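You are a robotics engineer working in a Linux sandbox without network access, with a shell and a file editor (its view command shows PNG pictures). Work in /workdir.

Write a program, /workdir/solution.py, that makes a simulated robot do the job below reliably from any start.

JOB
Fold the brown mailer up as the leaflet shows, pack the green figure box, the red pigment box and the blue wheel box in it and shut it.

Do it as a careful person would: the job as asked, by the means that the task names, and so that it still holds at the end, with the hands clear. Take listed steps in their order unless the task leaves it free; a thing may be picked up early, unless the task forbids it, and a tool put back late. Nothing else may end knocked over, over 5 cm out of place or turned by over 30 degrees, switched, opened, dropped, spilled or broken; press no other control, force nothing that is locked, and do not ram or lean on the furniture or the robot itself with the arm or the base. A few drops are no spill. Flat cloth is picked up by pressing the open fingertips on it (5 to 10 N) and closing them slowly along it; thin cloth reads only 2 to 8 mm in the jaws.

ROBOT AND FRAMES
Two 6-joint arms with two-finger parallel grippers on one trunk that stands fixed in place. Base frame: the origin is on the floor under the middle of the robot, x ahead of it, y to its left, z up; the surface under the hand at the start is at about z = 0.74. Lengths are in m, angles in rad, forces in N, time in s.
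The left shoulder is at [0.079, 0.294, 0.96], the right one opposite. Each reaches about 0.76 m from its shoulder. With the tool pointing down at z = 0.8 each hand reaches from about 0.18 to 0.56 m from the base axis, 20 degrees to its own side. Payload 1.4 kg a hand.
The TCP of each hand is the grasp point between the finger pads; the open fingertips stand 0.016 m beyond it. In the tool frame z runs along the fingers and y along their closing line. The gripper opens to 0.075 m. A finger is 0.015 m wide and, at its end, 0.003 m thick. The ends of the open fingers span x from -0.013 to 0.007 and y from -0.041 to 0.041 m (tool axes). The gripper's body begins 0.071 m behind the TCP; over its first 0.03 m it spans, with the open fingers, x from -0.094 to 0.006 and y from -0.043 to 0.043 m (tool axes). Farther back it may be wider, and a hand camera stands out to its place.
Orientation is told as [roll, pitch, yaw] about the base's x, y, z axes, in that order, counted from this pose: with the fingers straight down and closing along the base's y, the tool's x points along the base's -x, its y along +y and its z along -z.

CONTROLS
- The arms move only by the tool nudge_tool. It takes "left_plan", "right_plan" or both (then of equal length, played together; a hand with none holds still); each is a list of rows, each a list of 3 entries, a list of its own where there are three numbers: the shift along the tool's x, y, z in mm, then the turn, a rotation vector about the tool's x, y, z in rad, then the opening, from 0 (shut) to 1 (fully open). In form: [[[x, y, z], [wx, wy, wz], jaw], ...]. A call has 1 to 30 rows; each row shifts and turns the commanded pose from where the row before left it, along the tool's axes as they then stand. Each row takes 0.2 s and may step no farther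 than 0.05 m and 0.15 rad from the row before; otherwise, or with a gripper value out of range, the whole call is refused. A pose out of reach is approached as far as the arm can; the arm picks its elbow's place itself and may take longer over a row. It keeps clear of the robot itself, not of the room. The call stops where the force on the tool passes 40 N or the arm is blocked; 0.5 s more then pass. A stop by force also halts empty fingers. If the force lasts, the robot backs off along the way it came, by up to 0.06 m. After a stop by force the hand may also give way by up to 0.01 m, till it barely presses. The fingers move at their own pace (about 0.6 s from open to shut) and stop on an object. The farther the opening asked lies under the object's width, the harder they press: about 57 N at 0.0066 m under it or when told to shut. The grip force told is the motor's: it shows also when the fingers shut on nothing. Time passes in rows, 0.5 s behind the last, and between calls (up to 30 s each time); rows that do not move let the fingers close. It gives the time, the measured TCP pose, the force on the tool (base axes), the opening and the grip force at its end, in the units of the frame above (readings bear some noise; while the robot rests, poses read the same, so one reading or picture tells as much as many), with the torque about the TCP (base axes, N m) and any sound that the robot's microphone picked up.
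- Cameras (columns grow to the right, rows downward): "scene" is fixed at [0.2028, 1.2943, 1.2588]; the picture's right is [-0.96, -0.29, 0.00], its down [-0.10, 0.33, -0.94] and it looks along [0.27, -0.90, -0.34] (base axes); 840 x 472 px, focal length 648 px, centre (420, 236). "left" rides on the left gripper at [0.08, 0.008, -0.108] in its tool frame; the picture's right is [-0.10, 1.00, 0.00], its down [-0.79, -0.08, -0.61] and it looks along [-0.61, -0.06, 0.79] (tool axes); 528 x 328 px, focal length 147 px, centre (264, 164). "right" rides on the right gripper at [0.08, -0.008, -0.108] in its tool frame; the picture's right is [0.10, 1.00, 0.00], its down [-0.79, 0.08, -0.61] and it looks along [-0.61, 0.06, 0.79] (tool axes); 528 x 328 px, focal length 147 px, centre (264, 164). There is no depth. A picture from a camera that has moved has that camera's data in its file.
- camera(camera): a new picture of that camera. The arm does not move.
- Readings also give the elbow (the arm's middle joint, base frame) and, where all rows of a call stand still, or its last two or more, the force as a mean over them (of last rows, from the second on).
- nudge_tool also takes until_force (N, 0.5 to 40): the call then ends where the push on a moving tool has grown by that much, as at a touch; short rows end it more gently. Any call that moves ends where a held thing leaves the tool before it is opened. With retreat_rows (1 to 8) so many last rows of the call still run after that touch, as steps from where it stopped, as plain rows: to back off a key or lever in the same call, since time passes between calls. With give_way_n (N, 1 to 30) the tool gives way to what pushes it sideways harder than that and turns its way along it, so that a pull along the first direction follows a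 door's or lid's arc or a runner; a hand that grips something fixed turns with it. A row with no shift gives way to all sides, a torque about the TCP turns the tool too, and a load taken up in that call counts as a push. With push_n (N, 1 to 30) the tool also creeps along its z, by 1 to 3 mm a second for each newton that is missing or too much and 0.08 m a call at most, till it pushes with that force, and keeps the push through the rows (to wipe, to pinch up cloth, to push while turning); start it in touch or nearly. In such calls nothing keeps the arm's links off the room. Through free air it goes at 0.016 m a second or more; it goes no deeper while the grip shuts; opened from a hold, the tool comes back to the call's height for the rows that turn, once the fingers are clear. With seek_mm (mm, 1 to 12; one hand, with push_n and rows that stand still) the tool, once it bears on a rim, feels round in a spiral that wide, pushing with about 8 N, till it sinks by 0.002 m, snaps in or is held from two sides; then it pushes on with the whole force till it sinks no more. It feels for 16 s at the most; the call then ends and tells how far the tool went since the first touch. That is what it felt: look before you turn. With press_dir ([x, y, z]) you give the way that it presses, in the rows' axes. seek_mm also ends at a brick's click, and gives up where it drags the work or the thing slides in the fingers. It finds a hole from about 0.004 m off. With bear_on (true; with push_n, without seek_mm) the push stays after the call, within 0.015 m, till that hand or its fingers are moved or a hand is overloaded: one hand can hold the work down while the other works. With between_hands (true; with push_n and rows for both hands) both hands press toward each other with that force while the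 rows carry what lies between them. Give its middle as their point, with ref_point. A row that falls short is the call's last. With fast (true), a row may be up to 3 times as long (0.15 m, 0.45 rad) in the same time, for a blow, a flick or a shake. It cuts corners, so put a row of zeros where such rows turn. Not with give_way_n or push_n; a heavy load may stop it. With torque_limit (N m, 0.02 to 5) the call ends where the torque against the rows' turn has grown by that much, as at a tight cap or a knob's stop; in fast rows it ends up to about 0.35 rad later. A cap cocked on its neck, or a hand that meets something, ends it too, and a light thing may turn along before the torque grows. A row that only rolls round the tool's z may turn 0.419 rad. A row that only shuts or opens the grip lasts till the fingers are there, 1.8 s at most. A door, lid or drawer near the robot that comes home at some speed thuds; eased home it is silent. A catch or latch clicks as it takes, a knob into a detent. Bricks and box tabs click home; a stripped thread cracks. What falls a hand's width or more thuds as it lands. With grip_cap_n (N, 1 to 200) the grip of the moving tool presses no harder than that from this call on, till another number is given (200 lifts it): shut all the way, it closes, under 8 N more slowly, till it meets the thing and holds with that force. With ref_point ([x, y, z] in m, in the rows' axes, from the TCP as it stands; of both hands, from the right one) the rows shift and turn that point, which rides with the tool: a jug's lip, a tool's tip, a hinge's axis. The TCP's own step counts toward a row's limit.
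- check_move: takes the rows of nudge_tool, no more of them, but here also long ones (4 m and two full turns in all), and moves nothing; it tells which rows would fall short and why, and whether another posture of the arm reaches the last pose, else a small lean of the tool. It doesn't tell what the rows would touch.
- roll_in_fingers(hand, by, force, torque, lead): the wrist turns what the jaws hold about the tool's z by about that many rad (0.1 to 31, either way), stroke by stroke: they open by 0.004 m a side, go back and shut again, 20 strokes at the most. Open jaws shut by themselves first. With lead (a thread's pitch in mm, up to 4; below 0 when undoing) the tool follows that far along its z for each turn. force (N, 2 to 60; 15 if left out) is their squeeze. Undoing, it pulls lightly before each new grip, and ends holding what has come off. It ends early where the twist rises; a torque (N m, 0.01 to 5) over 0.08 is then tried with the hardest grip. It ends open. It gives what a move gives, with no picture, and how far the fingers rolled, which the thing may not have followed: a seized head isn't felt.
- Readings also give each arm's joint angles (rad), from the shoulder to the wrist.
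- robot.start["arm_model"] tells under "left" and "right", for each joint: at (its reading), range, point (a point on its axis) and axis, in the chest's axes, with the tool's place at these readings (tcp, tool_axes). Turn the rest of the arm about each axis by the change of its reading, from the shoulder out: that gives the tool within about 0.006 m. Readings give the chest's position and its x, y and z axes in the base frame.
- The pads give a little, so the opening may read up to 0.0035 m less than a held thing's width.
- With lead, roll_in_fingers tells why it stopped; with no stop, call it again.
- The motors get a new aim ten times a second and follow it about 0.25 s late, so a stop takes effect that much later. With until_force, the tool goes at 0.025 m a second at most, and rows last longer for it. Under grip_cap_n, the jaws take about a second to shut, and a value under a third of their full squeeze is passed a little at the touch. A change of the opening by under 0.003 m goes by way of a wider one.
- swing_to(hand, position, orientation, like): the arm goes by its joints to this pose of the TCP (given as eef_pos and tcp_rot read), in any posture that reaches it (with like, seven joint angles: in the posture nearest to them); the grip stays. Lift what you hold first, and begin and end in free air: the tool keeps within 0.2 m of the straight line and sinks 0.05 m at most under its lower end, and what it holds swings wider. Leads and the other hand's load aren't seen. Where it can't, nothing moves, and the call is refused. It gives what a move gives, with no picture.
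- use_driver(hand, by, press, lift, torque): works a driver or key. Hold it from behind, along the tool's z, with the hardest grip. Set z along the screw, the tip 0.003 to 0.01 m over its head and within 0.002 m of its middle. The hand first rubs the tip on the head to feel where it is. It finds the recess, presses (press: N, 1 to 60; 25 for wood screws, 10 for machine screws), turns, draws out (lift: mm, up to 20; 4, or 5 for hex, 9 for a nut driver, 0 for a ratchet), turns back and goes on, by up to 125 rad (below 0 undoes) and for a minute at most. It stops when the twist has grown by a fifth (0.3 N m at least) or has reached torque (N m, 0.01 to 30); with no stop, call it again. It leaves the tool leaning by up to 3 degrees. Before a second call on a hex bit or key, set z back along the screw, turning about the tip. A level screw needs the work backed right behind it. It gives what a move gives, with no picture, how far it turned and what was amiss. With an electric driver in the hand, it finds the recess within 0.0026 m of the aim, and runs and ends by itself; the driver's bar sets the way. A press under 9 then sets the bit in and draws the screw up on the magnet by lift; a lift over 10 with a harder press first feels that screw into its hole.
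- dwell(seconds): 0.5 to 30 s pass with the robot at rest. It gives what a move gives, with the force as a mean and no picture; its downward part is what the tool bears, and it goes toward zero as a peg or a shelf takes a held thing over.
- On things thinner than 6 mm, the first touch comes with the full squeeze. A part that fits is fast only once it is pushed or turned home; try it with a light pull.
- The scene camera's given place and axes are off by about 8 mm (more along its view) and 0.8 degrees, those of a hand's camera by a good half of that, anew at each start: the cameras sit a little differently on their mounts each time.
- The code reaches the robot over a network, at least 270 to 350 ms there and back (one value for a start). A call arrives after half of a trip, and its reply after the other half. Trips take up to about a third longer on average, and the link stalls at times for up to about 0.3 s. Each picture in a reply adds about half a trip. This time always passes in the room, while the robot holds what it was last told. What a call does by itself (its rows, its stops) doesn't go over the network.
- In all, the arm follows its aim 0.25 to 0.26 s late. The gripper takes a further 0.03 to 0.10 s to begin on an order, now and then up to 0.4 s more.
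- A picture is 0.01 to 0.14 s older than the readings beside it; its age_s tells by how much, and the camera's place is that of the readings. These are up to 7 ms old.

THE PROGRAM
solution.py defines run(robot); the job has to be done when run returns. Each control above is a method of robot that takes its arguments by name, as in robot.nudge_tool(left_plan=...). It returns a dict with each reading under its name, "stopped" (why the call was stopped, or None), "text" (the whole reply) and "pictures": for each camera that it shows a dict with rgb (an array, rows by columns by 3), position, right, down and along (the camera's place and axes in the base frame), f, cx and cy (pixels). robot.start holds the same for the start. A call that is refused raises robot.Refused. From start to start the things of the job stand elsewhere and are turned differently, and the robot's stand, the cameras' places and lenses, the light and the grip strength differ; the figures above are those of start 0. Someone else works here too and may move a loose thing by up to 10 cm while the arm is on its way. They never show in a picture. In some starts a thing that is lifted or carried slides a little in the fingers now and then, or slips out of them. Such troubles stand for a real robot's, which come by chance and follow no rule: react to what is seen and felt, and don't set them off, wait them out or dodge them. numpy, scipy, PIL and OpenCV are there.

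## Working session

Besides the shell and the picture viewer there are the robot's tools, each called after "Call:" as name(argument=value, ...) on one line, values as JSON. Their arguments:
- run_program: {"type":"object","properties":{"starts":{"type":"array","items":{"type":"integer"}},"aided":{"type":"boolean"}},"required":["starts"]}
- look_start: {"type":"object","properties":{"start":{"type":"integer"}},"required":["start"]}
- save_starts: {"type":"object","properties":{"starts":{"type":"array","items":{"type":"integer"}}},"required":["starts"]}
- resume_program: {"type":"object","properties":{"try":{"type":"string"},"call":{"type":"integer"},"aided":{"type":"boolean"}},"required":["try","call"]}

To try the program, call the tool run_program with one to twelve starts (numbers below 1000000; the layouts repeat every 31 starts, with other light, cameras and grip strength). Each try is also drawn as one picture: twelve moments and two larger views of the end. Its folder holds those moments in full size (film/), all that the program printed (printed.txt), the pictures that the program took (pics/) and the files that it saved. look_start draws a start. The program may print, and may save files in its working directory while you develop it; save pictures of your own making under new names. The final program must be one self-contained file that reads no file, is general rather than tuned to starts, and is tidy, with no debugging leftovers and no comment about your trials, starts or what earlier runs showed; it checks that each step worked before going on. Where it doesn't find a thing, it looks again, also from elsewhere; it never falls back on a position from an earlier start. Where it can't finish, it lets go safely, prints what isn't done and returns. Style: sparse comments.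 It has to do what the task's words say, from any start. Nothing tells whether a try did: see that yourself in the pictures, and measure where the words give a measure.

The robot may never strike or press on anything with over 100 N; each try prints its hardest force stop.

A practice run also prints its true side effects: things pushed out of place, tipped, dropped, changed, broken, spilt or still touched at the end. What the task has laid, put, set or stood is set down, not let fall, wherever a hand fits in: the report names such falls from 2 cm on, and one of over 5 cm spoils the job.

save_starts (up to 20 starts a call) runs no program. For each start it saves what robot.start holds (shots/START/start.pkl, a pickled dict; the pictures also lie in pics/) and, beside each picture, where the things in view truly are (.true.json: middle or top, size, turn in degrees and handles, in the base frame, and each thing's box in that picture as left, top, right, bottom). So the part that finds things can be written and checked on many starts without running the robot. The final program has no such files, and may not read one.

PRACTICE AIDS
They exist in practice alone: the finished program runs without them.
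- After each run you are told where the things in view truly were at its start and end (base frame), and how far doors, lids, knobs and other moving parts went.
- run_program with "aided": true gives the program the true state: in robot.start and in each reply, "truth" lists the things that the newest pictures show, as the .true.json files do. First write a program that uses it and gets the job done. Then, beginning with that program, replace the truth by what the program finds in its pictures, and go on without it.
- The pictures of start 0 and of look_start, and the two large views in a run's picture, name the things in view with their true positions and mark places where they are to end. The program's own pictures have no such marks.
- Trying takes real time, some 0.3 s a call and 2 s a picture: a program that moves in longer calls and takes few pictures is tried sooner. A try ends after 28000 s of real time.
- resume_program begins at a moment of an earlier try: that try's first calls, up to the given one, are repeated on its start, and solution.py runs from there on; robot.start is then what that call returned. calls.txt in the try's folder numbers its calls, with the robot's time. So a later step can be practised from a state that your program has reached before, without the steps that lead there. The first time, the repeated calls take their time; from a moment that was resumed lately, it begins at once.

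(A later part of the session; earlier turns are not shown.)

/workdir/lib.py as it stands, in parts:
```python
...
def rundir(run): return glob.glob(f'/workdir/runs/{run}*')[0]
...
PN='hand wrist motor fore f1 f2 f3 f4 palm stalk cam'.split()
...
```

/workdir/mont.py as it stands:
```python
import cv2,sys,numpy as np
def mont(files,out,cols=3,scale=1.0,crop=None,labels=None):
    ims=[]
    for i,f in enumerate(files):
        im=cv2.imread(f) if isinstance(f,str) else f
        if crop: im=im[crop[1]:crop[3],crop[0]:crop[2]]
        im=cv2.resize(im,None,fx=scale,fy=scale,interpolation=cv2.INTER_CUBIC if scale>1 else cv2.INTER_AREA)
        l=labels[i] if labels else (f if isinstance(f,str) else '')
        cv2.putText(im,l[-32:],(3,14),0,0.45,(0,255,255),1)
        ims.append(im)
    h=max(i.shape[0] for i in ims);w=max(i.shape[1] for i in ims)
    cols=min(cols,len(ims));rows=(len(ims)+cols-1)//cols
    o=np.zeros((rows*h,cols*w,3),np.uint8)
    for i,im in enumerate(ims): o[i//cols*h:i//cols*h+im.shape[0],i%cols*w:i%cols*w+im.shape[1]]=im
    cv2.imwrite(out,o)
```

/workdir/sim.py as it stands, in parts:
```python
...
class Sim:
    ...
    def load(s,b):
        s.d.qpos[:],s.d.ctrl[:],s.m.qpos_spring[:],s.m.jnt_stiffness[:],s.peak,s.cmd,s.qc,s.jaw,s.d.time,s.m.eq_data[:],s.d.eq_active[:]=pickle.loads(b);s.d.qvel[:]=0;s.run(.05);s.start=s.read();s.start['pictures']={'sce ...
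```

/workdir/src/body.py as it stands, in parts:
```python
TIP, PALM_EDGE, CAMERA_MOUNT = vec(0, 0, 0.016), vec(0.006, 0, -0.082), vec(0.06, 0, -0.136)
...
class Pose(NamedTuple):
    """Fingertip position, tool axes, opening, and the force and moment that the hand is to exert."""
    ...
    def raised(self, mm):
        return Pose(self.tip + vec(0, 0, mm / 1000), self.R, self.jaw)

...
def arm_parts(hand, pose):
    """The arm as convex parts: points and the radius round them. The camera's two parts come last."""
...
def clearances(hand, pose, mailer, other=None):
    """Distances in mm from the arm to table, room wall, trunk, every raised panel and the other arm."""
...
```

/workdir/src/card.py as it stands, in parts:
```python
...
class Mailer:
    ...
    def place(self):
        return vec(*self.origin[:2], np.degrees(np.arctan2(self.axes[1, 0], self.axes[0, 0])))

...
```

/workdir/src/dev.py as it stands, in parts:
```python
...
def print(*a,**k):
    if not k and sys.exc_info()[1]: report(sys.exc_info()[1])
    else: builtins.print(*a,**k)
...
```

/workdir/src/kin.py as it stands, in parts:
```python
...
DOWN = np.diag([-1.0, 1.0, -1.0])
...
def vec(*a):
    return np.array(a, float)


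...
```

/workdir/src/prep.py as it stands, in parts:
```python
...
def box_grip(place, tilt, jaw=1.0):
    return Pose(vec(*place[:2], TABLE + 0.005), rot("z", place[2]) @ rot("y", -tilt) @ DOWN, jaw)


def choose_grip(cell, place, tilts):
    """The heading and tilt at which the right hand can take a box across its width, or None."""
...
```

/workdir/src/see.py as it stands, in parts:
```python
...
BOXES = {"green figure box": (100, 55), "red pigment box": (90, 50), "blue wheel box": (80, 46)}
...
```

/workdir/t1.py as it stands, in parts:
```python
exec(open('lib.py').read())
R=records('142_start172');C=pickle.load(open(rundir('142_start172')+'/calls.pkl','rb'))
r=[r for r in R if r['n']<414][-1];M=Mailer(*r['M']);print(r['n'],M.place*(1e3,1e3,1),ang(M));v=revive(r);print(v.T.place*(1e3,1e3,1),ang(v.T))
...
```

View /workdir/runs/143_start182/film.png

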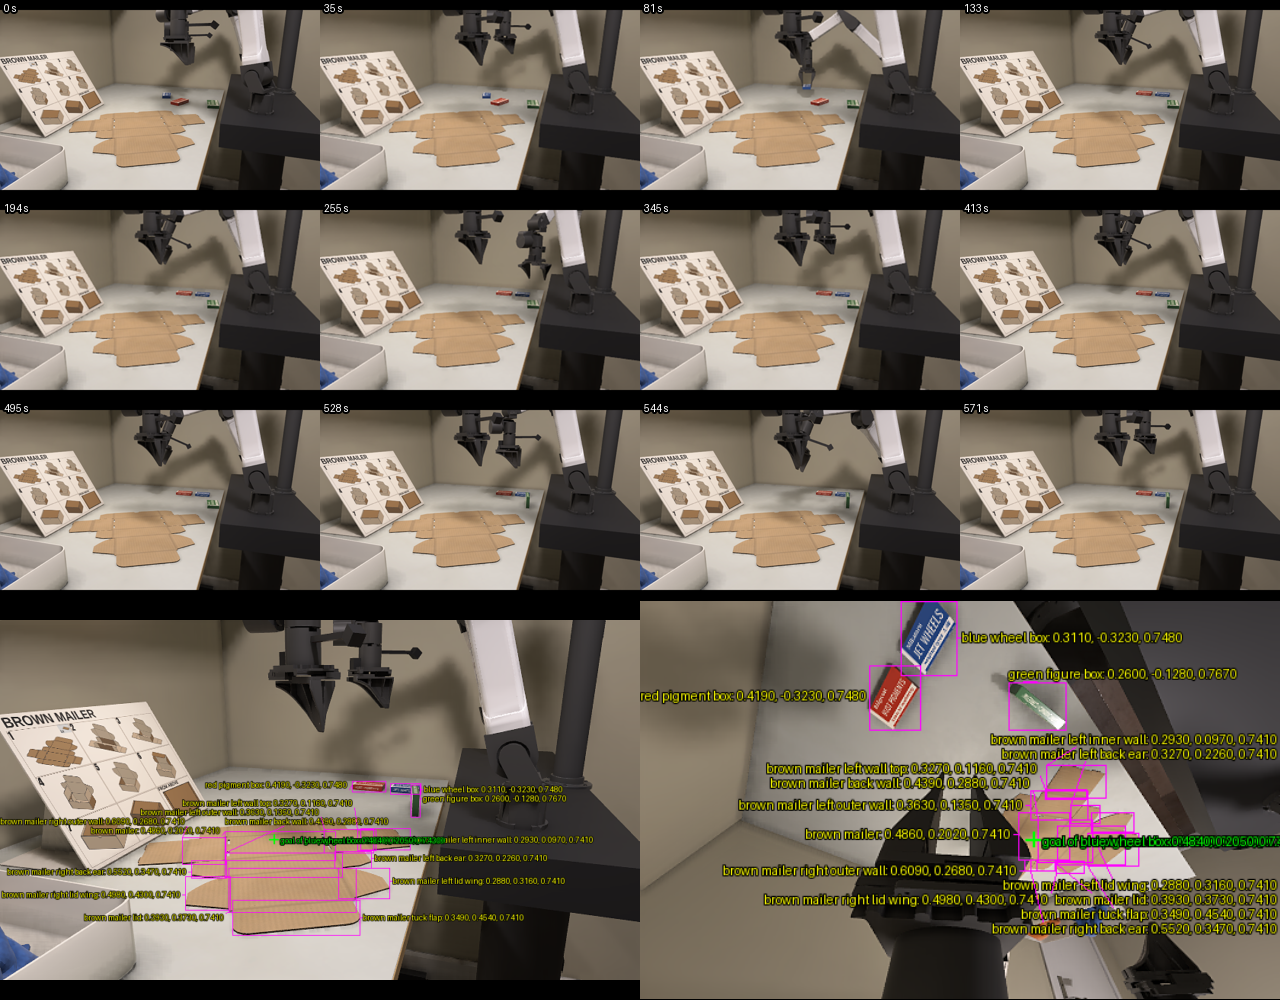

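```bash
cd /workdir && ./x 'chain(c,0,2,tries=1)' && cat src/kin.py
```

```text
"""Folds a cardboard mailer from its flat blank, packs three boxes in it and shuts it.

The mailer is tracked as a tree of hinged panels that is fitted to the card's edges in the pictures. The same fit calibrates the
arms, so every move is planned in the mailer's own axes.
"""
import re
from contextlib import suppress
from functools import partial
from typing import NamedTuple

import cv2
import numpy as np
from scipy.linalg import block_diag
from scipy.spatial.distance import cdist
from scipy.spatial.transform import Rotation as Rot

HANDS = ("left", "right")
SIDE = {"left": 1.0, "right": -1.0}
DOWN = np.diag([-1.0, 1.0, -1.0])
TCP_OFFSET = np.array([0.044, 0.0, 0.1663])
JOINT_RANGE = np.array([[-2.583, 3.019], [-1.536, 2.059], [0.035, 3.054],
                        [-1.536, 1.536], [0.035, 3.107], [-2.059, 2.059]])


def vec(*a):
    return np.array(a, float)


def unit(v):
    return np.asarray(v, float) / np.linalg.norm(v)


def cos_sin(degrees):
    return np.cos(np.radians(degrees)), np.sin(np.radians(degrees))


def turn(vector):
    return cv2.Rodrigues(vector)[0]


def turn_between(a, b):
    return Rot.from_matrix(a.T @ b).as_rotvec()


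def rot(axis, degrees):
    c, s = cos_sin(degrees)
    if axis == "x":
        return np.array([[1, 0, 0], [0, c, -s], [0, s, c]])
    if axis == "y":
        return np.array([[c, 0, s], [0, 1, 0], [-s, 0, c]])
    return np.array([[c, -s, 0], [s, c, 0], [0, 0, 1]])


def inverse_kinematics(hand, p, R):
    """Joint angles for a TCP pose, and the smallest distance to a joint limit (below 0: out of reach)."""
    s = SIDE[hand]
    w = p - R @ TCP_OFFSET - vec(0.06, 0.3 * s, 0.96)
    yaw = np.arctan2(w[1], w[0])
    M = rot("z", -np.degrees(yaw)) @ R
    a = np.arctan2(M[0, 2], M[2, 2]) % (2 * np.pi)
    b = -np.arcsin(np.clip(M[1, 2], -1, 1))
    c = np.arctan2(M[1, 0], M[1, 1])
    r, z = np.hypot(w[0], w[1]) - 0.02 - 0.074 * np.sin(a), w[2] - 0.074 * np.cos(a)
    upper, fore = 0.264, 0.2523
    cos_bend = (r * r + z * z - upper ** 2 - fore ** 2) / (2 * upper * fore)
    bend = np.arccos(np.clip(cos_bend, -1, 1))
    q2 = np.arctan2(r, z) - np.arctan2(fore * np.sin(bend), upper + fore * np.cos(bend))
    q3 = bend + 0.2403
    q = vec(-s * yaw, q2, q3, a - q2 - q3, np.pi / 2 - s * b, -s * c)
    margin = min((q - JOINT_RANGE[:, 0]).min(), (JOINT_RANGE[:, 1] - q).min(), (1 - cos_bend) * 2)
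    return q, margin


def forward_kinematics(hand, q):
    """TCP position and rotation, with a point on each joint's axis and the axes."""
    s = SIDE[hand]
    d = np.degrees(q)
    Z = rot("z", -s * d[0])
    points = [vec(0.06, 0.3 * s, 0.96)]
    points.append(points[0] + Z[:, 0] * 0.02)
    for length, pitch in ((0.264, d[1]), (0.2523, d[1] + d[2] - np.degrees(0.2403)), (0.074, d[1:4].sum())):
        A = Z @ rot("y", pitch)
        points.append(points[-1] + A[:, 2] * length)
    R = A @ rot("x", s * (90 - d[4])) @ rot("z", -s * d[5])
    axes = [vec(0, 0, -s), Z[:, 1], Z[:, 1], Z[:, 1], -s * A[:, 0], -s * R[:, 2]]
    return points[-1] + R @ TCP_OFFSET, R, np.array(points + points[-1:]), np.array(axes)
```

Call:
run_program(starts=[182,151], aided=true)

```text
start 182: the program ran to its end; ended at 288 s after 126 calls; force stops 0; side effects: none; picture: runs/144_start182/film.png
truly, at the start (base frame, m): brown mailer middle [0.486, 0.202, 0.741], turned 28.0 degrees; green figure box middle [0.233, -0.131, 0.748], turned -81.0 degrees; brown mailer inside top [0.484, 0.205, 0.743], turned 28.0 degrees; red pigment box middle [0.399, -0.124, 0.748], turned -113.0 degrees; blue wheel box middle [0.503, -0.235, 0.748], turned 105.0 degrees; brown mailer left wall top middle [0.327, 0.116, 0.741], turned to 0.0 degrees (shut 90.0, open 0.0); brown mailer left inner wall middle [0.293, 0.097, 0.741], turned to 0.0 degrees (shut 90.0, open 0.0); brown mailer left outer wall middle [0.363, 0.135, 0.741], turned to 0.0 degrees (shut 90.0, open 0.0); brown mailer left back ear middle [0.327, 0.226, 0.741], turned to 0.0 degrees (shut 90.0, open 0.0); brown mailer left front ear middle [0.419, 0.056, 0.741], turned to -0.0 degrees (shut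 90.0, open 0.0); brown mailer left lid wing middle [0.288, 0.316, 0.741], turned to 0.0 degrees (shut 90.0, open 0.0); brown mailer back wall middle [0.439, 0.288, 0.741], turned to -0.0 degrees (shut 90.0, open 0.0); brown mailer front wall middle [0.532, 0.116, 0.741], turned to 0.0 degrees (shut 90.0, open 0.0); brown mailer lid middle [0.393, 0.373, 0.741], turned to -0.0 degrees (shut 90.0, open 0.0); brown mailer tuck flap middle [0.349, 0.454, 0.741], turned to -0.0 degrees (shut 90.0, open 0.0); brown mailer right back ear middle [0.552, 0.347, 0.741], turned to 0.0 degrees (shut 90.0, open 0.0)
truly, at the end (base frame, m): brown mailer middle [0.486, 0.202, 0.741], turned 28.0 degrees; green figure box middle [0.234, -0.131, 0.748], turned -81.0 degrees; brown mailer inside top [0.484, 0.205, 0.743], turned 28.0 degrees; red pigment box middle [0.42, -0.323, 0.748], turned 179.0 degrees; blue wheel box middle [0.311, -0.324, 0.748], turned -180.0 degrees; brown mailer left lid wing middle [0.288, 0.316, 0.741], turned to 0.0 degrees (shut 90.0, open 0.0); brown mailer back wall middle [0.439, 0.288, 0.741], turned to -0.0 degrees (shut 90.0, open 0.0); brown mailer lid middle [0.393, 0.373, 0.741], turned to -0.0 degrees (shut 90.0, open 0.0); brown mailer left back ear middle [0.327, 0.226, 0.741], turned to 0.0 degrees (shut 90.0, open 0.0); brown mailer tuck flap middle [0.349, 0.454, 0.741], turned to -0.0 degrees (shut 90.0, open 0.0); brown mailer left outer wall middle [0.363, 0.135, 0.741], turned to 0.0 degrees (shut 90.0, open 0.0); brown mailer right lid wing middle [0.498, 0.43, 0.741], turned to 0.0 degrees (shut 90.0, open 0.0); brown mailer left wall top middle [0.327, 0.116, 0.741], turned to 0.0 degrees (shut 90.0, open 0.0); brown mailer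 right back ear middle [0.552, 0.347, 0.741], turned to 0.0 degrees (shut 90.0, open 0.0); brown mailer left inner wall middle [0.293, 0.097, 0.741], turned to 0.0 degrees (shut 90.0, open 0.0); brown mailer right outer wall middle [0.609, 0.268, 0.741], turned to 0.0 degrees (shut 90.0, open 0.0)
truly, parts that move: brown mailer left wall top turns from 90 (shut) to 0 (open) degrees: 0 at the start, 0 to 0 on the way, 0 at the end; brown mailer left inner wall turns from 90 (shut) to 0 (open) degrees: 0 at the start, 0 to 0 on the way, 0 at the end; brown mailer left outer wall turns from 90 (shut) to 0 (open) degrees: 0 at the start, 0 to 0 on the way, 0 at the end; brown mailer left back ear turns from 90 (shut) to 0 (open) degrees: 0 at the start, 0 to 0 on the way, 0 at the end; brown mailer left front ear turns from 90 (shut) to 0 (open) degrees: -0 at the start, -0 to -0 on the way, -0 at the end; brown mailer left lid wing turns from 90 (shut) to 0 (open) degrees: 0 at the start, 0 to 0 on the way, 0 at the end; brown mailer back wall turns from 90 (shut) to 0 (open) degrees: -0 at the start, -0 to -0 on the way, -0 at the end; brown mailer front wall turns from 90 (shut) to 0 (open) degrees: 0 at the start, 0 to 0 on the way, 0 at the end

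start 151: the program ran to its end; ended at 298 s after 144 calls; force stops 0; side effects: none; picture: runs/144_start151/film.png
truly, at the start (base frame, m): brown mailer middle [0.486, 0.202, 0.741], turned 28.0 degrees; green figure box middle [0.233, -0.131, 0.748], turned -81.0 degrees; brown mailer inside top [0.484, 0.205, 0.743], turned 28.0 degrees; red pigment box middle [0.399, -0.124, 0.748], turned -113.0 degrees; blue wheel box middle [0.503, -0.235, 0.748], turned 105.0 degrees; brown mailer left inner wall middle [0.293, 0.097, 0.741], turned to 0.0 degrees (shut 90.0, open 0.0); brown mailer left wall top middle [0.327, 0.116, 0.741], turned to 0.0 degrees (shut 90.0, open 0.0); brown mailer left front ear middle [0.419, 0.056, 0.741], turned to -0.0 degrees (shut 90.0, open 0.0); brown mailer left outer wall middle [0.363, 0.135, 0.741], turned to 0.0 degrees (shut 90.0, open 0.0); brown mailer left back ear middle [0.327, 0.226, 0.741], turned to 0.0 degrees (shut 90.0, open 0.0); brown mailer left lid wing middle [0.288, 0.316, 0.741], turned to 0.0 degrees (shut 90.0, open 0.0); brown mailer back wall middle [0.439, 0.288, 0.741], turned to -0.0 degrees (shut 90.0, open 0.0); brown mailer front wall middle [0.532, 0.116, 0.741], turned to 0.0 degrees (shut 90.0, open 0.0); brown mailer lid middle [0.393, 0.373, 0.741], turned to -0.0 degrees (shut 90.0, open 0.0)
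truly, at the end (base frame, m): brown mailer middle [0.486, 0.202, 0.741], turned 28.0 degrees; green figure box middle [0.262, -0.127, 0.767], turned -82.0 degrees; brown mailer inside top [0.484, 0.205, 0.743], turned 28.0 degrees; red pigment box middle [0.418, -0.323, 0.748], turned 180.0 degrees; blue wheel box middle [0.311, -0.323, 0.748], turned -179.0 degrees; brown mailer back wall middle [0.439, 0.288, 0.741], turned to -0.0 degrees (shut 90.0, open 0.0); brown mailer left lid wing middle [0.288, 0.316, 0.741], turned to 0.0 degrees (shut 90.0, open 0.0); brown mailer lid middle [0.393, 0.373, 0.741], turned to -0.0 degrees (shut 90.0, open 0.0); brown mailer left back ear middle [0.327, 0.226, 0.741], turned to 0.0 degrees (shut 90.0, open 0.0); brown mailer tuck flap middle [0.349, 0.454, 0.741], turned to -0.0 degrees (shut 90.0, open 0.0); brown mailer left outer wall middle [0.363, 0.135, 0.741], turned to 0.0 degrees (shut 90.0, open 0.0); brown mailer right lid wing middle [0.498, 0.43, 0.741], turned to 0.0 degrees (shut 90.0, open 0.0); brown mailer left wall top middle [0.327, 0.116, 0.741], turned to 0.0 degrees (shut 90.0, open 0.0); brown mailer right back ear middle [0.552, 0.347, 0.741], turned to 0.0 degrees (shut 90.0, open 0.0); brown mailer left inner wall middle [0.293, 0.097, 0.741], turned to 0.0 degrees (shut 90.0, open 0.0); brown mailer right outer wall middle [0.609, 0.268, 0.741], turned to 0.0 degrees (shut 90.0, open 0.0)
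truly, parts that move: brown mailer left inner wall turns from 90 (shut) to 0 (open) degrees: 0 at the start, 0 to 0 on the way, 0 at the end; brown mailer left wall top turns from 90 (shut) to 0 (open) degrees: 0 at the start, 0 to 0 on the way, 0 at the end; brown mailer left front ear turns from 90 (shut) to 0 (open) degrees: -0 at the start, -0 to -0 on the way, -0 at the end; brown mailer left outer wall turns from 90 (shut) to 0 (open) degrees: 0 at the start, 0 to 0 on the way, 0 at the end; brown mailer left back ear turns from 90 (shut) to 0 (open) degrees: 0 at the start, 0 to 0 on the way, 0 at the end; brown mailer left lid wing turns from 90 (shut) to 0 (open) degrees: 0 at the start, 0 to 0 on the way, 0 at the end; brown mailer back wall turns from 90 (shut) to 0 (open) degrees: -0 at the start, -0 to -0 on the way, -0 at the end; brown mailer front wall turns from 90 (shut) to 0 (open) degrees: 0 at the start, 0 to 0 on the way, 0 at the end
```

```bash
cd /workdir && for s in 182 151; do echo == $s; grep -v "as was asked" runs/144_start$s/log.txt | awk '/== 1/{f=1} f' | cut -c1-230 | sed -n 10,60p; done
```

```text
== 182
clear_boxes R-315,-428,3 e-2,-1,-2 F-0,-0,0 g74 RED:420,-323,748,179,0
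clear_boxes R-315,-427,64 e-1,-1,-1 F0,1,-1 g74 
 TXT right hand out of reach, approached as far as the arm can: row 3 (row 3: the arm would meet the robot's body; short by 0.011 m and 0.035 rad)
 TXT right hand out of reach, approached as far as the arm can: row 1 (row 1: the arm would meet the robot's body; short by 0.015 m and 0.017 rad)
 TXT right hand out of reach, approached as far as the arm can: row 1 (row 1: the arm would meet the robot's body; short by 0.011 m and 0.017 rad)
pick_box R-376,-176,54 e-1,-1,-1 F-1,-0,-1 g48 
pick_box R-376,-176,54 e-1,-1,-1 F-1,-0,-1 g48 
pick_box R-376,-176,54 e-1,-1,-1 F-1,-0,-1 g48 
pick_box R-376,-176,54 e-1,-1,-1 F-1,-0,-1 g48 
 TXT right hand out of reach, approached as far as the arm can: row 5 (row 5: the arm would meet the robot's body; short by 0.005 m and 0.0 rad)
pick_box R-377,-178,53 e-3,-3,-12 F0,0,-1 g75 
pick_box R-377,-178,53 e-3,-3,-12 F0,0,-1 g75 
 TXT right hand out of reach, approached as far as the arm can: row 1 (row 1: the arm would meet the robot's body; short by 0.004 m and 0.0 rad)
 TXT right hand out of reach, approached as far as the arm can: row 1 (row 1: the arm would meet the robot's body; short by 0.016 m and 0.017 rad)
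 TXT right hand out of reach, approached as far as the arm can: row 1 (row 1: the arm would meet the robot's body; short by 0.016 m and 0.017 rad)
 TXT right hand out of reach, approached as far as the arm can: row 1 (row 1: the arm would meet the robot's body; short by 0.008 m and 0.017 rad)
pick_box R-380,-176,58 e0,0,0 F-0,1,-0 g52 
pick_box R-380,-176,58 e0,0,0 F-0,1,-0 g52 
pick_box R-380,-176,58 e0,0,0 F-0,1,-0 g52 
pick_box R-380,-176,58 e0,0,0 F-0,1,-0 g52 
clear_boxes R-215,-480,61 e-3,1,-4 F-1,0,1 g75 
 TXT right hand out of reach, approached as far as the arm can: row 3 (row 3: the arm would meet the robot's body; short by 0.011 m and 0.017 rad)
 TXT right hand out of reach, approached as far as the arm can: row 1 (row 1: the arm would meet the robot's body; short by 0.015 m and 0.017 rad)
 TXT right hand out of reach, approached as far as the arm can: row 1 (row 1: the arm would meet the robot's body; short by 0.011 m and 0.017 rad)
pick_box R-375,-175,55 e-1,0,0 F1,1,-0 g52 
pick_box R-375,-175,55 e-1,0,0 F1,1,-0 g52 
pick_box R-375,-175,55 e-1,0,0 F1,1,-0 g52 
pick_box R-375,-175,55 e-1,0,0 F1,1,-0 g52 
clear_boxes R-213,-481,62 e-1,-1,-3 F1,-1,-1 g75 
 TXT right hand out of reach, approached as far as the arm can: row 1 (row 1: the arm would meet the robot's body; short by 0.007 m and 0.0 rad)
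 TXT right hand out of reach, approached as far as the arm can: row 1 (row 1: the arm would meet the robot's body; short by 0.015 m and 0.017 rad)
 TXT right hand out of reach, approached as far as the arm can: row 1 (row 1: the arm would meet the robot's body; short by 0.016 m and 0.017 rad)
 TXT right hand out of reach, approached as far as the arm can: row 1 (row 1: the arm would meet the robot's body; short by 0.008 m and 0.0 rad)
pick_box R-382,-177,58 e0,0,0 F1,1,-1 g46 
pick_box R-382,-177,58 e0,0,0 F1,1,-1 g46 
pick_box R-382,-177,58 e0,0,0 F1,1,-1 g46 
pick_box R-382,-177,58 e0,0,0 F1,1,-1 g46 
 TXT stopped in row 2 (right hand): the arm was blocked (arm near the robot's body); the commanded pose is now the measured one
pick_box R-384,-178,56 e0,0,0 F-0,0,-1 g56 
TROUBLE 120 stopped in row 2 (right hand): the arm was blocked (arm near the robot's body); the comman pick_box
## t 486,202,28
release L-71,164,301 e-0,1,1 F1,-0,0 
release R-382,-177,118 e1,-0,2 F1,-1,-0 g75 
## 1 486,202,28
## FAILED
== end 126 t287.6
== 151
clear_boxes R-316,-426,64 e-3,2,-1 F-0,-1,-1 g75 
pick_box R-239,-244,51 e-2,-0,-4 F1,-1,-0 g50 RED:393,-123,796,-112,0
clear_boxes R-314,-429,53 e-1,-2,-2 F1,0,-0 g50 RED:420,-323,800,-180,1
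clear_boxes R-315,-427,3 e-2,0,-2 F1,0,-1 g50 RED:418,-323,750,180,1
clear_boxes R-315,-427,3 e-2,-0,-2 F-0,-0,1 g75 RED:418,-323,748,180,0
clear_boxes R-315,-429,63 e-2,-1,-2 F1,0,0 g75 
 TXT right hand out of reach, approached as far as the arm can: row 3 (row 3: the arm would meet the robot's body; short by 0.009 m and 0.0 rad)
 TXT right hand out of reach, approached as far as the arm can: row 1 (row 1: the arm would meet the robot's body; short by 0.015 m and 0.017 rad)
 TXT right hand out of reach, approached as far as the arm can: row 1 (row 1: the arm would meet the robot's body; short by 0.011 m and 0.0 rad)
pick_box R-378,-176,54 e-2,-1,-1 F-1,-0,1 g50 
pick_box R-378,-176,54 e-2,-1,-1 F-1,-0,1 g50 
pick_box R-378,-176,54 e-2,-1,-1 F-1,-0,1 g50 
pick_box R-378,-176,54 e-2,-1,-1 F-1,-0,1 g50 
clear_boxes R-213,-481,63 e-1,-0,-2 F0,1,-1 g75 
 TXT right hand out of reach, approached as far as the arm can: row 3 (row 3: the arm would meet the robot's body; short by 0.005 m and 0.0 rad)
 TXT right hand out of reach, approached as far as the arm can: row 1 (row 1: the arm would meet the robot's body; short by 0.015 m and 0.017 rad)
 TXT right hand out of reach, approached as far as the arm can: row 1 (row 1: the arm would meet the robot's body; short by 0.01 m and 0.017 rad)
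pick_box R-376,-177,55 e0,-1,-0 F-0,0,-1 g52 
pick_box R-376,-177,55 e0,-1,-0 F-0,0,-1 g52 
pick_box R-376,-177,55 e0,-1,-0 F-0,0,-1 g52 
pick_box R-376,-177,55 e0,-1,-0 F-0,0,-1 g52 
clear_boxes R-214,-480,61 e-3,1,-4 F0,0,-1 g75 
 TXT right hand out of reach, approached as far as the arm can: row 3 (row 3: the arm would meet the robot's body; short by 0.012 m and 0.0 rad)
 TXT right hand out of reach, approached as far as the arm can: row 1 (row 1: the arm would meet the robot's body; short by 0.014 m and 0.017 rad)
 TXT right hand out of reach, approached as far as the arm can: row 1 (row 1: the arm would meet the robot's body; short by 0.011 m and 0.0 rad)
pick_box R-379,-175,55 e-2,1,0 F1,-1,-1 g48 
pick_box R-379,-175,55 e-2,1,0 F1,-1,-1 g48 
pick_box R-379,-175,55 e-2,1,0 F1,-1,-1 g48 
pick_box R-379,-175,55 e-2,1,0 F1,-1,-1 g48 
pick_box R-382,-178,64 e-5,-2,-1 F0,-0,-1 g75 GRE:262,-127,767,-82,90
TROUBLE 138 not found: green figure box pick_box locate_boxes
## t 486,202,28
release L-71,162,297 e-1,0,-0 F0,-0,1 
release R-240,-372,249 e-1,-1,1 F-0,-0,1 g75 
## 1 486,202,28
## FAILED
== end 144 t297.4
```

```bash
cd /workdir && diff bak/src_132/prep.py src/prep.py | cut -c1-170 | head -50; diff bak/src_132/body.py src/body.py; diff bak/src_132/rig.py src/rig.py | cut -c1-150; cat > t7.py <<'E'
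from lib import *
for run in ('144_start182','144_start151'):
    C=pickle.load(open(rundir(run)+'/calls.pkl','rb'))
    for n,r,a in C:
        if "robot's body" in r['text']:
            R = Rot.from_euler("xyz", r["right_tcp_rot"]).as_matrix() @ DOWN
            p=Pose(vec(*r['right_eef_pos'])+R@TIP,R,r['right_finger_gap']/.075)
            parts=arm_parts('right',p)
            print(run[-3:],n,np.round(p.tip*1000),np.degrees(r['right_tcp_rot']),round(p.jaw*75),[(nm,round((x[:,0].min()-rr)*1000)) for nm,(x,rr) in zip(PN,parts)][:11:1].__repr__().replace("'","").replace('), (',' ').replace(', ',':')[2:-2],round(clearances('right',p,None)['trunk']))
    break
E
python t7.py
```

```text
6a7,8
> BOX_VIEWPOINTS = ((0.5, -0.16, 24), (0.34, -0.16, 24), (0.32, -0.26, 4), (0.31, -0.11, 0), (0.6, -0.05, 24), (0.6, -0.28, 24),
>                   (0.45, 0.05, 24), (0.3, -0.3, 24), (0.46, -0.24, 6))
23a26
>     """Relative rows drift in the long run, so each rest sets the command anew."""
24a28
>         cell.arms[hand].anchored = False
68,69c72,76
<     for x, y in ((0.5, -0.16), (0.34, -0.16), (0.6, -0.05), (0.6, -0.28), (0.45, 0.05), (0.3, -0.3)):
<         cell.travel("right", leaning("right", vec(x, y, 0.93), least=24).but(jaw=1.0), cell.mailer)
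---
>     for x, y, lean in BOX_VIEWPOINTS:
>         pose = leaning("right", vec(x, y, 0.93), least=lean).but(jaw=1.0)
>         if any(gap < 6 for name, gap in clearances("right", pose, cell.mailer).items() if name in PANELS):
>             continue
>         cell.travel("right", pose, cell.mailer)
72c79
<             found = {name: find_box(view, name) for name in names if name not in places}
---
>             found = {name: find_box(view, name) for name in names if camera == "right" or name not in places}
175c182,187
<         cell.move({"right": [down, down, free, free, free.raised(60)] if holds_box(cell, name) else free.raised(60)}, step=12)
---
>         if holds_box(cell, name):
>             cell.move({"right": [down, down]}, step=12)
>             if cell.arms["right"].pose.tip[2] > down.tip[2] + 0.009:
>                 raise Trouble(f"the place for the {name} is not free")
>             cell.move({"right": [free, free]})
>         cell.move({"right": free.raised(60)}, step=12)
204c216
< def drag(cell, paths, push=7):
---
> def drag(cell, paths, push):
219c231
<     cell.move({hand: [cell.arms[hand].pose.but(force=press, jaw=0.0), path[i].raised(10), path[i].raised(70)]
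---
>     cell.move({hand: [cell.arms[hand].pose.but(force=press, jaw=0.0), *(within_reach(hand, path[i].raised(mm)) for mm in (10, 70))]
224a237,239
>     weights, most, slip = vec(1, 1, 0.0025), vec(0.02, 0.02, 12), 0.0
>     rest(cell)
>     locate_blank(cell)
226,227d240
<         rest(cell)
<         locate_blank(cell)
236,237c249,256
<         paths = next(filter(None, (drag_paths(cell, place + way * share) for share in (1, 0.7, 0.45, 0.25))), None)
<         if paths is None:
---
>         else:
>             # The fingertips slip on the card, so they go farther by the share that was lost last time.
72c72,73
< def rows_between(a, b, step):
---
> def rows_between(hand, a, b, step):
>     """Near full stretch a short way swings the elbow far, and the tool strays unless that is done slowly."""
74c75,76
<     return int(max(np.linalg.norm(b.tip - a.tip) * 1000 / step, (np.linalg.norm(turn_between(a.R, b.R)) + 2 * load) / 0.115)) + 1
---
>     elbow = abs(b.joints(hand)[2] - a.joints(hand)[2]) / max(0.06, step / 400)
>     return int(max(np.linalg.norm(b.tip - a.tip) * 1000 / step, (np.linalg.norm(turn_between(a.R, b.R)) + 2 * load) / 0.115, elbow)) + 1
106c108
<             count = max(rows_between(a, b, step) for a, b in legs.values())
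---
>             count = max(rows_between(hand, a, b, step) for hand, (a, b) in legs.items())
158c160
<                 shares = np.linspace(0, 1, int(max(rows_between(a, b, 24), np.abs(qb - qa).max() / 0.1) * 1.1) + 2)[1:]
---
>                 shares = np.linspace(0, 1, int(max(rows_between(hand, a, b, 24), np.abs(qb - qa).max() / 0.1) * 1.1) + 2)[1:]
182 67 [ 233. -124.  793.] [ -0.6 -10.8 103.2] 74 hand:196 wrist:187 motor:193 fore:54 f1:168 f2:259 f3:156 f4:251 palm:173 stalk:225 cam:234 21
182 68 [ 233. -124.  793.] [ -0.6 -10.8 103.2] 69 hand:196 wrist:188 motor:193 fore:54 f1:171 f2:256 f3:159 f4:248 palm:173 stalk:225 cam:234 24
182 69 [ 232. -126.  788.] [ -0.5 -10.7 103.5] 66 hand:195 wrist:187 motor:193 fore:56 f1:171 f2:253 f3:159 f4:245 palm:172 stalk:224 cam:234 24
182 71 [ 236. -126.  758.] [ -0.4 -10.1 106.7] 48 hand:198 wrist:190 motor:195 fore:77 f1:181 f2:245 f3:167 f4:236 palm:171 stalk:228 cam:243 32
182 82 [ 232. -126.  804.] [-0.8 -0.4 99.9] 75 hand:191 wrist:185 motor:186 fore:61 f1:166 f2:258 f3:155 f4:252 palm:172 stalk:217 cam:223 20
182 83 [ 232. -126.  804.] [-0.9 -0.4 99.9] 75 hand:191 wrist:185 motor:186 fore:61 f1:166 f2:258 f3:155 f4:252 palm:172 stalk:217 cam:223 20
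182 84 [ 232. -126.  803.] [-0.8 -0.4 99.9] 69 hand:191 wrist:185 motor:186 fore:61 f1:169 f2:255 f3:158 f4:249 palm:172 stalk:217 cam:223 23
182 85 [ 231. -128.  800.] [ -0.4  -0.3 100.2] 52 hand:192 wrist:186 motor:187 fore:63 f1:177 f2:247 f3:166 f4:240 palm:172 stalk:218 cam:224 31
182 101 [ 233. -125.  793.] [ -0.9 -10.8 103.3] 75 hand:196 wrist:186 motor:192 fore:53 f1:167 f2:259 f3:155 f4:251 palm:172 stalk:224 cam:234 20
182 102 [ 234. -126.  791.] [ -0.9 -10.7 103.4] 67 hand:196 wrist:187 motor:193 fore:54 f1:171 f2:255 f3:159 f4:247 palm:173 stalk:224 cam:234 24
182 103 [ 232. -128.  785.] [ -0.2 -10.3 103.6] 67 hand:196 wrist:188 motor:193 fore:59 f1:170 f2:254 f3:159 f4:247 palm:172 stalk:225 cam:235 24
182 116 [ 231. -127.  805.] [-0.8 -0.4 99.8] 75 hand:190 wrist:185 motor:185 fore:60 f1:165 f2:258 f3:155 f4:252 palm:172 stalk:217 cam:222 20
182 117 [ 231. -127.  805.] [-0.8 -0.4 99.8] 75 hand:191 wrist:185 motor:186 fore:60 f1:165 f2:258 f3:155 f4:252 palm:172 stalk:217 cam:222 20
182 118 [ 231. -127.  804.] [-0.6 -0.3 99.9] 69 hand:191 wrist:185 motor:186 fore:61 f1:168 f2:255 f3:158 f4:248 palm:171 stalk:217 cam:223 23
182 119 [ 230. -130.  800.] [ -0.4  -0.2 100.2] 46 hand:190 wrist:185 motor:185 fore:62 f1:179 f2:243 f3:168 f4:236 palm:171 stalk:217 cam:223 33
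182 120 [ 229. -131.  798.] [ -0.1   0.  100.2] 56 hand:190 wrist:185 motor:185 fore:63 f1:173 f2:247 f3:162 f4:241 palm:170 stalk:216 cam:222 27
```

```bash
cd /workdir && grep -l "robot's body" runs/1[0-4]*/log.txt | tr '\n' ' '; echo; ls -d runs/*start120 runs/*start27 runs/*start151 runs/*start89 2>/dev/null; grep -n "GRE" runs/119_start120/log.txt | head -8 | cut -c1-150
```

```text
runs/107_start114/log.txt runs/121_start125/log.txt runs/124_start125/log.txt runs/129_start137/log.txt runs/137_start157/log.txt runs/144_start151/log.txt runs/144_start182/log.txt 
runs/119_start120
runs/133_start151
runs/144_start151
1:start M:486,202,28,0 GRE:233,-131,748,-81,0 RED:399,-123,748,-113,0 BLU:503,-235,748,105,0
10:pick_box R-379,-176,56 e-0,-0,1 F-0,0,-1 g53 GRE:236,-128,801,-80,1
11:clear_boxes R-215,-481,54 e-1,0,-1 F-4,2,-0 g53 GRE:519,-321,805,0,1
12:clear_boxes R-215,-481,63 e-2,-0,-2 F-0,-0,0 g75 GRE:520,-322,748,0,0
291:pick_box R255,198,52 e-0,-4,-3 F0,-2,-1 g53 GRE:516,-321,794,0,1
292:pack_box R223,37,69 e-2,-3,-1 F0,0,-0 g53 GRE:377,-235,810,69,1
293:pack_box R15,-14,97 e-0,-4,-0 F3,-1,-1 g53 GRE:404,-23,836,69,2
295:pack_box R15,-3,105 e0,-1,-0 F1,0,-1 g62 GRE:410,-19,751,69,0
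```

```bash
cd /workdir && cat top.py | head -30; cat > t8.py <<'E'
from lib import *
import json
class C: mailer=None
def options(place,tilts):
    o=[]
    for heading in (place[2], place[2] + 180):
        for tilt in tilts:
            pose = box_grip(vec(*place[:2], heading), tilt)
            margin = min(pose.raised(mm).margin("right") for mm in (0, 70))
            if margin>0.0:
                room = clearances("right", pose, None)
                o.append(f"{heading%360:.0f}/{tilt}: m{margin:.2f} t{room['trunk']:.0f} r{room['room']:.0f}")
    return o
if __name__=='__main__':
    print(options(vec(.233,-.131,-81),range(-20,41,10)))
    for s in range(31):
        f=glob.glob(f'shots/{s}/**/*scene.true.json',recursive=True)
        if not f: print(s,'none');continue
        T=json.load(open(f[0]));T=T if isinstance(T,list) else T.get('things',T)
        for t in T:
            if t['name'] in BOXES:
                pl=vec(*t['centre'][:2],t['yaw']);g=choose_grip(C,pl,range(-20,41,10))
                tr=g and clearances('right',box_grip(vec(*pl[:2],g[0]),g[1]),None)['trunk']
                if g is None or tr<60: print(s,t['name'][:3],pl*[1e3,1e3,1],g,tr and round(tr))
E
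python t8.py; for r in 121_start125 129_start137 137_start157; do echo $r; grep -B1 -A2 "robot's body" runs/$r/log.txt | cut -c1-170 | head -6; done
```

```text
import cv2,json,pickle,numpy as np
from mont import mont
def truth(s):
    T={}
    for c in ['scene','left','right']:
        for t in json.load(open(f'/workdir/shots/{s}/pics/000_{c}.true.json'))['things']: T[t['name']]=t
    return T
def start(s): return pickle.load(open(f'/workdir/shots/{s}/start.pkl','rb'))
def proj(p,X):
    d=X-np.array(p['position']); z=d@np.array(p['along'])
    return np.stack([p['cx']+p['f']*(d@np.array(p['right']))/z,p['cy']+p['f']*(d@np.array(p['down']))/z],-1),z
def plane(p,o,ex,ey,w,h,res):
    u,v=np.meshgrid(np.arange(w),np.arange(h))
    X=np.array(o)+u[...,None]*res*np.array(ex)+v[...,None]*res*np.array(ey)
    q,z=proj(p,X); q[z<0]=-10
    return cv2.remap(p['rgb'][...,::-1].copy(),q[...,0].astype('f4')-.5,q[...,1].astype('f4')-.5,cv2.INTER_CUBIC)
['279/-20: m0.30 t41 r118', '279/-10: m0.17 t39 r123', '279/0: m0.04 t37 r132', '99/-20: m0.59 t21 r237', '99/-10: m0.72 t22 r206', '99/0: m0.70 t24 r177', '99/10: m0.58 t26 r153', '99/20: m0.47 t28 r135', '99/30: m0.39 t31 r125', '99/40: m0.34 t34 r117']
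1 gre [ 295. -232.  125.] (np.float64(125.0), 0) 58
2 gre [ 629. -152.  -55.] None None
3 blu [ 665. -140.  108.] None None
6 red [ 713. -136.   37.] None None
6 blu [ 578. -165.  -66.] None None
14 blu [ 729. -246.   45.] None None
16 gre [249. -66. -89.] (np.float64(91.0), 0) 52
16 blu [586. -10. 103.] None None
20 red [ 691. -257.   48.] None None
21 red [724. -81.  67.] None None
21 blu [598.  -4. -85.] None None
22 gre [ 289. -174. -166.] (np.float64(14.0), 0) 47
23 blu [719. -93. -29.] None None
24 blu [ 561. -109.  110.] None None
26 red [266. -82. -80.] (np.float64(100.0), 0) 55
27 gre [ 233. -131.  -81.] (np.float64(99.0), 0) 24
28 blu [ 588. -236.   88.] None None
29 red [ 719. -209.   85.] None None
121_start125
 est-true -7.7,1.1,1.1 l+6 tf-28 lwt-5 liw+5 rlw-7 rwt-7 riw+7 s0.58
 TXT right hand out of reach, approached as far as the arm can: row 1 (row 1: the arm would meet the robot's body; short by 0.009 m and 0.035 rad)
 TXT right hand out of reach, approached as far as the arm can: row 1 (row 1: the arm would meet the robot's body; short by 0.008 m and 0.017 rad)
 TXT right hand out of reach, approached as far as the arm can: row 1 (row 1: the arm would meet the robot's body; short by 0.008 m and 0.017 rad)
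 TXT right hand out of reach, approached as far as the arm can: row 1 (row 1: the arm would meet the robot's body; short by 0.008 m and 0.017 rad)
tuck_in L1,28,100 e0,0,0 F0,5,5 R-3,-29,84 e0,0,0 F2,-1,2 tf:144 M:352,-9,-78,0 GRE:346,-20,751,-79,0 RED:345,-24,767,102,0 BLU:347,-25,783,101,0
129_start137
lift_off L2,8,118 e2,-1,-1 F-0,-0,-1 
 TXT right hand out of reach, approached as far as the arm can: row 10 (row 10: the arm would meet the robot's body; short by 0.011 m and 0.0 rad)
 TXT right hand out of reach, approached as far as the arm can: row 1 (row 1: the arm would meet the robot's body; short by 0.029 m and 0.017 rad)
 TXT right hand out of reach, approached as far as the arm can: row 1 (row 1: the arm would meet the robot's body; short by 0.03 m and 0.017 rad)
 TXT right hand out of reach, approached as far as the arm can: row 1 (row 1: the arm would meet the robot's body; short by 0.028 m and 0.017 rad)
square_walls L-0,93,61 e0,0,0 F1,2,-1 R2,-95,106 e0,0,0 F0,-0,1 
137_start157
clear_boxes R449,320,63 e2,-2,-2 F1,-1,-1 g75 GRE:472,-315,764,1,0
 TXT right hand out of reach, approached as far as the arm can: row 17 (row 17: the arm would meet the robot's body; short by 0.011 m and 0.052 rad)
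 TXT right hand out of reach, approached as far as the arm can: row 1 (row 1: the arm would meet the robot's body; short by 0.003 m and 0.017 rad)
pull_box R287,-104,59 e-2,-2,0 F0,0,0 g0.8 
pull_box R287,-104,59 e-2,-2,0 F0,0,0 g0.8 
 TXT right hand out of reach, approached as far as the arm can: row 1 (row 1: the arm would meet the robot's body; short by 0.012 m and 0.017 rad)
```

```bash
cd /workdir && awk '/== 1/{f=1} /== 2/{f=0} f' runs/137_start157/log.txt | uniq | cut -c1-150 | head -40; head -1 runs/137_start157/log.txt; sed -n '/^def box_colour/,$p' src/see.py
```

```text
== 1 32 t64.7
pick_box R386,238,53 e2,-1,-2 F0,-0,-2 g50 RED:442,-216,797,-139,1
clear_boxes R508,224,53 e1,0,-2 F-1,1,-1 g50 RED:369,-316,797,-179,0
clear_boxes R509,223,64 e1,-0,-1 F1,-1,-1 g74 RED:368,-316,748,-179,0
pick_box R311,175,52 e2,-1,-3 F-0,-0,-1 g45 BLU:425,-124,797,175,0
clear_boxes R454,312,53 e1,-1,-2 F0,-1,0 g45 BLU:470,-315,798,-179,0
clear_boxes R454,312,63 e2,-1,-2 F-1,1,-0 g75 BLU:471,-315,748,-179,0
pull_box R327,272,57 e-1,-0,-2 F-0,-1,-0 GRE:492,-185,748,-54,0
pick_box R331,272,50 e1,0,-5 F1,-0,-0 g54 GRE:491,-185,795,-55,0
clear_boxes R447,323,52 e0,1,-3 F-1,0,0 g54 GRE:473,-315,796,1,0
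clear_boxes R449,320,63 e2,-2,-2 F1,-1,-1 g75 GRE:472,-315,764,1,0
 TXT right hand out of reach, approached as far as the arm can: row 17 (row 17: the arm would meet the robot's body; short by 0.011 m and 0.052 rad)
 TXT right hand out of reach, approached as far as the arm can: row 1 (row 1: the arm would meet the robot's body; short by 0.003 m and 0.017 rad)
pull_box R287,-104,59 e-2,-2,0 F0,0,0 g0.8 
 TXT right hand out of reach, approached as far as the arm can: row 1 (row 1: the arm would meet the robot's body; short by 0.012 m and 0.017 rad)
pull_box R337,34,57 e3,3,-2 F2,-0,0 g0.8 
 TXT right hand out of reach, approached as far as the arm can: row 19 (row 19: the arm would meet the robot's body; short by 0.011 m and 0.052 rad)
 TXT right hand out of reach, approached as far as the arm can: row 1 (row 1: the arm would meet the robot's body; short by 0.003 m and 0.017 rad)
pull_box R278,-110,57 e1,-1,-2 F-1,-0,-0 
 TXT right hand out of reach, approached as far as the arm can: row 1 (row 1: the arm would meet the robot's body; short by 0.009 m and 0.017 rad)
 TXT right hand out of reach, approached as far as the arm can: row 2 (row 2: the arm would meet the robot's body; short by 0.007 m and 0.0 rad)
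pull_box R329,23,57 e3,1,-2 F1,-0,0 
TROUBLE 118 not found: blue wheel box pick_box locate_boxes
## t 431,234,-121
release L-26,-118,299 e0,-0,2 F0,1,0 
release R390,255,248 e1,-0,0 F-1,1,0 g75 
 TXT right hand out of reach, approached as far as the arm can: row 17 (row 17: the arm would meet the robot's body; short by 0.014 m and 0.07 rad)
pull_box R287,-102,57 e1,0,-2 F0,-0,0 
 TXT right hand out of reach, approached as far as the arm can: row 1 (row 1: the arm would meet the robot's body; short by 0.01 m and 0.017 rad)
 TXT right hand out of reach, approached as far as the arm can: row 2 (row 2: the arm would meet the robot's body; short by 0.007 m and 0.0 rad)
pull_box R334,30,55 e2,0,-4 F-0,-0,-1 
 TXT right hand out of reach, approached as far as the arm can: row 17 (row 17: the arm would meet the robot's body; short by 0.017 m and 0.087 rad)
 TXT right hand out of reach, approached as far as the arm can: row 1 (row 1: the arm would meet the robot's body; short by 0.016 m and 0.07 rad)
 TXT right hand out of reach, approached as far as the arm can: row 1 (row 1: the arm would meet the robot's body; short by 0.011 m and 0.052 rad)
 TXT right hand out of reach, approached as far as the arm can: row 1 (row 1: the arm would meet the robot's body; short by 0.009 m and 0.052 rad)
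pull_box R287,-103,61 e0,0,0 F1,-0,-1 
 TXT right hand out of reach, approached as far as the arm can: row 1 (row 1: the arm would meet the robot's body; short by 0.011 m and 0.017 rad)
 TXT right hand out of reach, approached as far as the arm can: row 2 (row 2: the arm would meet the robot's body; short by 0.005 m and 0.0 rad)
pull_box R335,26,55 e3,3,-4 F-0,0,-0 
pull_box R399,136,59 e1,1,0 F-1,1,-1 
start M:431,234,-121,0 GRE:629,-152,748,-55,0 RED:442,-215,748,-139,0 BLU:426,-121,748,175,0
def box_colour(name, colour, strength=1.0):
    r, g, b = np.moveaxis(colour, -1, 0) / strength
    tests = {"green": (g - r > 0.14) & (g - b > 0.09), "red": r - g > 0.22 + 1.7 * np.abs(g - b),
             "blue": (b - r > 0.25) & (b - g > 0.15)}
    return tests[name.split()[0]] & (colour.max(-1) > -1.5 * np.sqrt(strength))


def footprint(place, size, margin=0.0):
    corners = vec((1, 1), (-1, 1), (-1, -1), (1, -1)) * (vec(*size) / 2 + margin) / 1000
    return place[:2] + corners @ rot("z", place[2])[:2, :2].T


def find_box(view, name, strength=1.0):
    """A box's place (x, y, yaw) if the view shows the whole of it lying on the table, else None."""
    size, cell, corner = vec(*BOXES[name]), 0.0015, vec(0.12, -0.52)
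    grid = np.stack(np.meshgrid(np.arange(500), np.arange(600)), -1) * cell + corner
    pixels = view.project(np.dstack([grid, np.full(grid.shape[:2], TABLE + BOX_HEIGHT / 1000)]))
    coloured = view.sample(np.float32(box_colour(name, view.log, strength) & (view.hidden == 0)), pixels) > 0.5
    patches = cv2.morphologyEx(np.uint8(coloured), cv2.MORPH_CLOSE, cv2.getStructuringElement(cv2.MORPH_ELLIPSE, (15, 15)))
    found, whole = [], size.prod() / (cell * 1000) ** 2
    for contour in cv2.findContours(patches, cv2.RETR_EXTERNAL, cv2.CHAIN_APPROX_SIMPLE)[0]:
        x, y, width, height = cv2.boundingRect(contour)
        if cv2.contourArea(contour) > 0.4 * whole and coloured[y:y + height, x:x + width].sum() * strength > 0.15 * whole:
            top = cv2.convexHull(contour)[:, 0] * cell + corner
            bottom = view.p[:2] + (top - view.p[:2]) * (view.p[2] - TABLE) / (view.p[2] - TABLE - BOX_HEIGHT / 1000)
            area, both = cv2.intersectConvexConvex(np.float32(top * 1000), np.float32(bottom * 1000))
            if area > 0:
                centre, sides, yaw = cv2.minAreaRect(both)
                misfit = np.abs(sorted(sides, reverse=True) - size + 3).max()
                found.append((misfit, centre[0] / 1000, centre[1] / 1000, yaw - 90 * (sides[0] < sides[1])))
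    if found and min(found)[0] < 17:
        return vec(*min(found)[1:])
    # Glare can wash the colour out.
    return find_box(view, name, strength * 0.67) if strength > 0.5 else None
```

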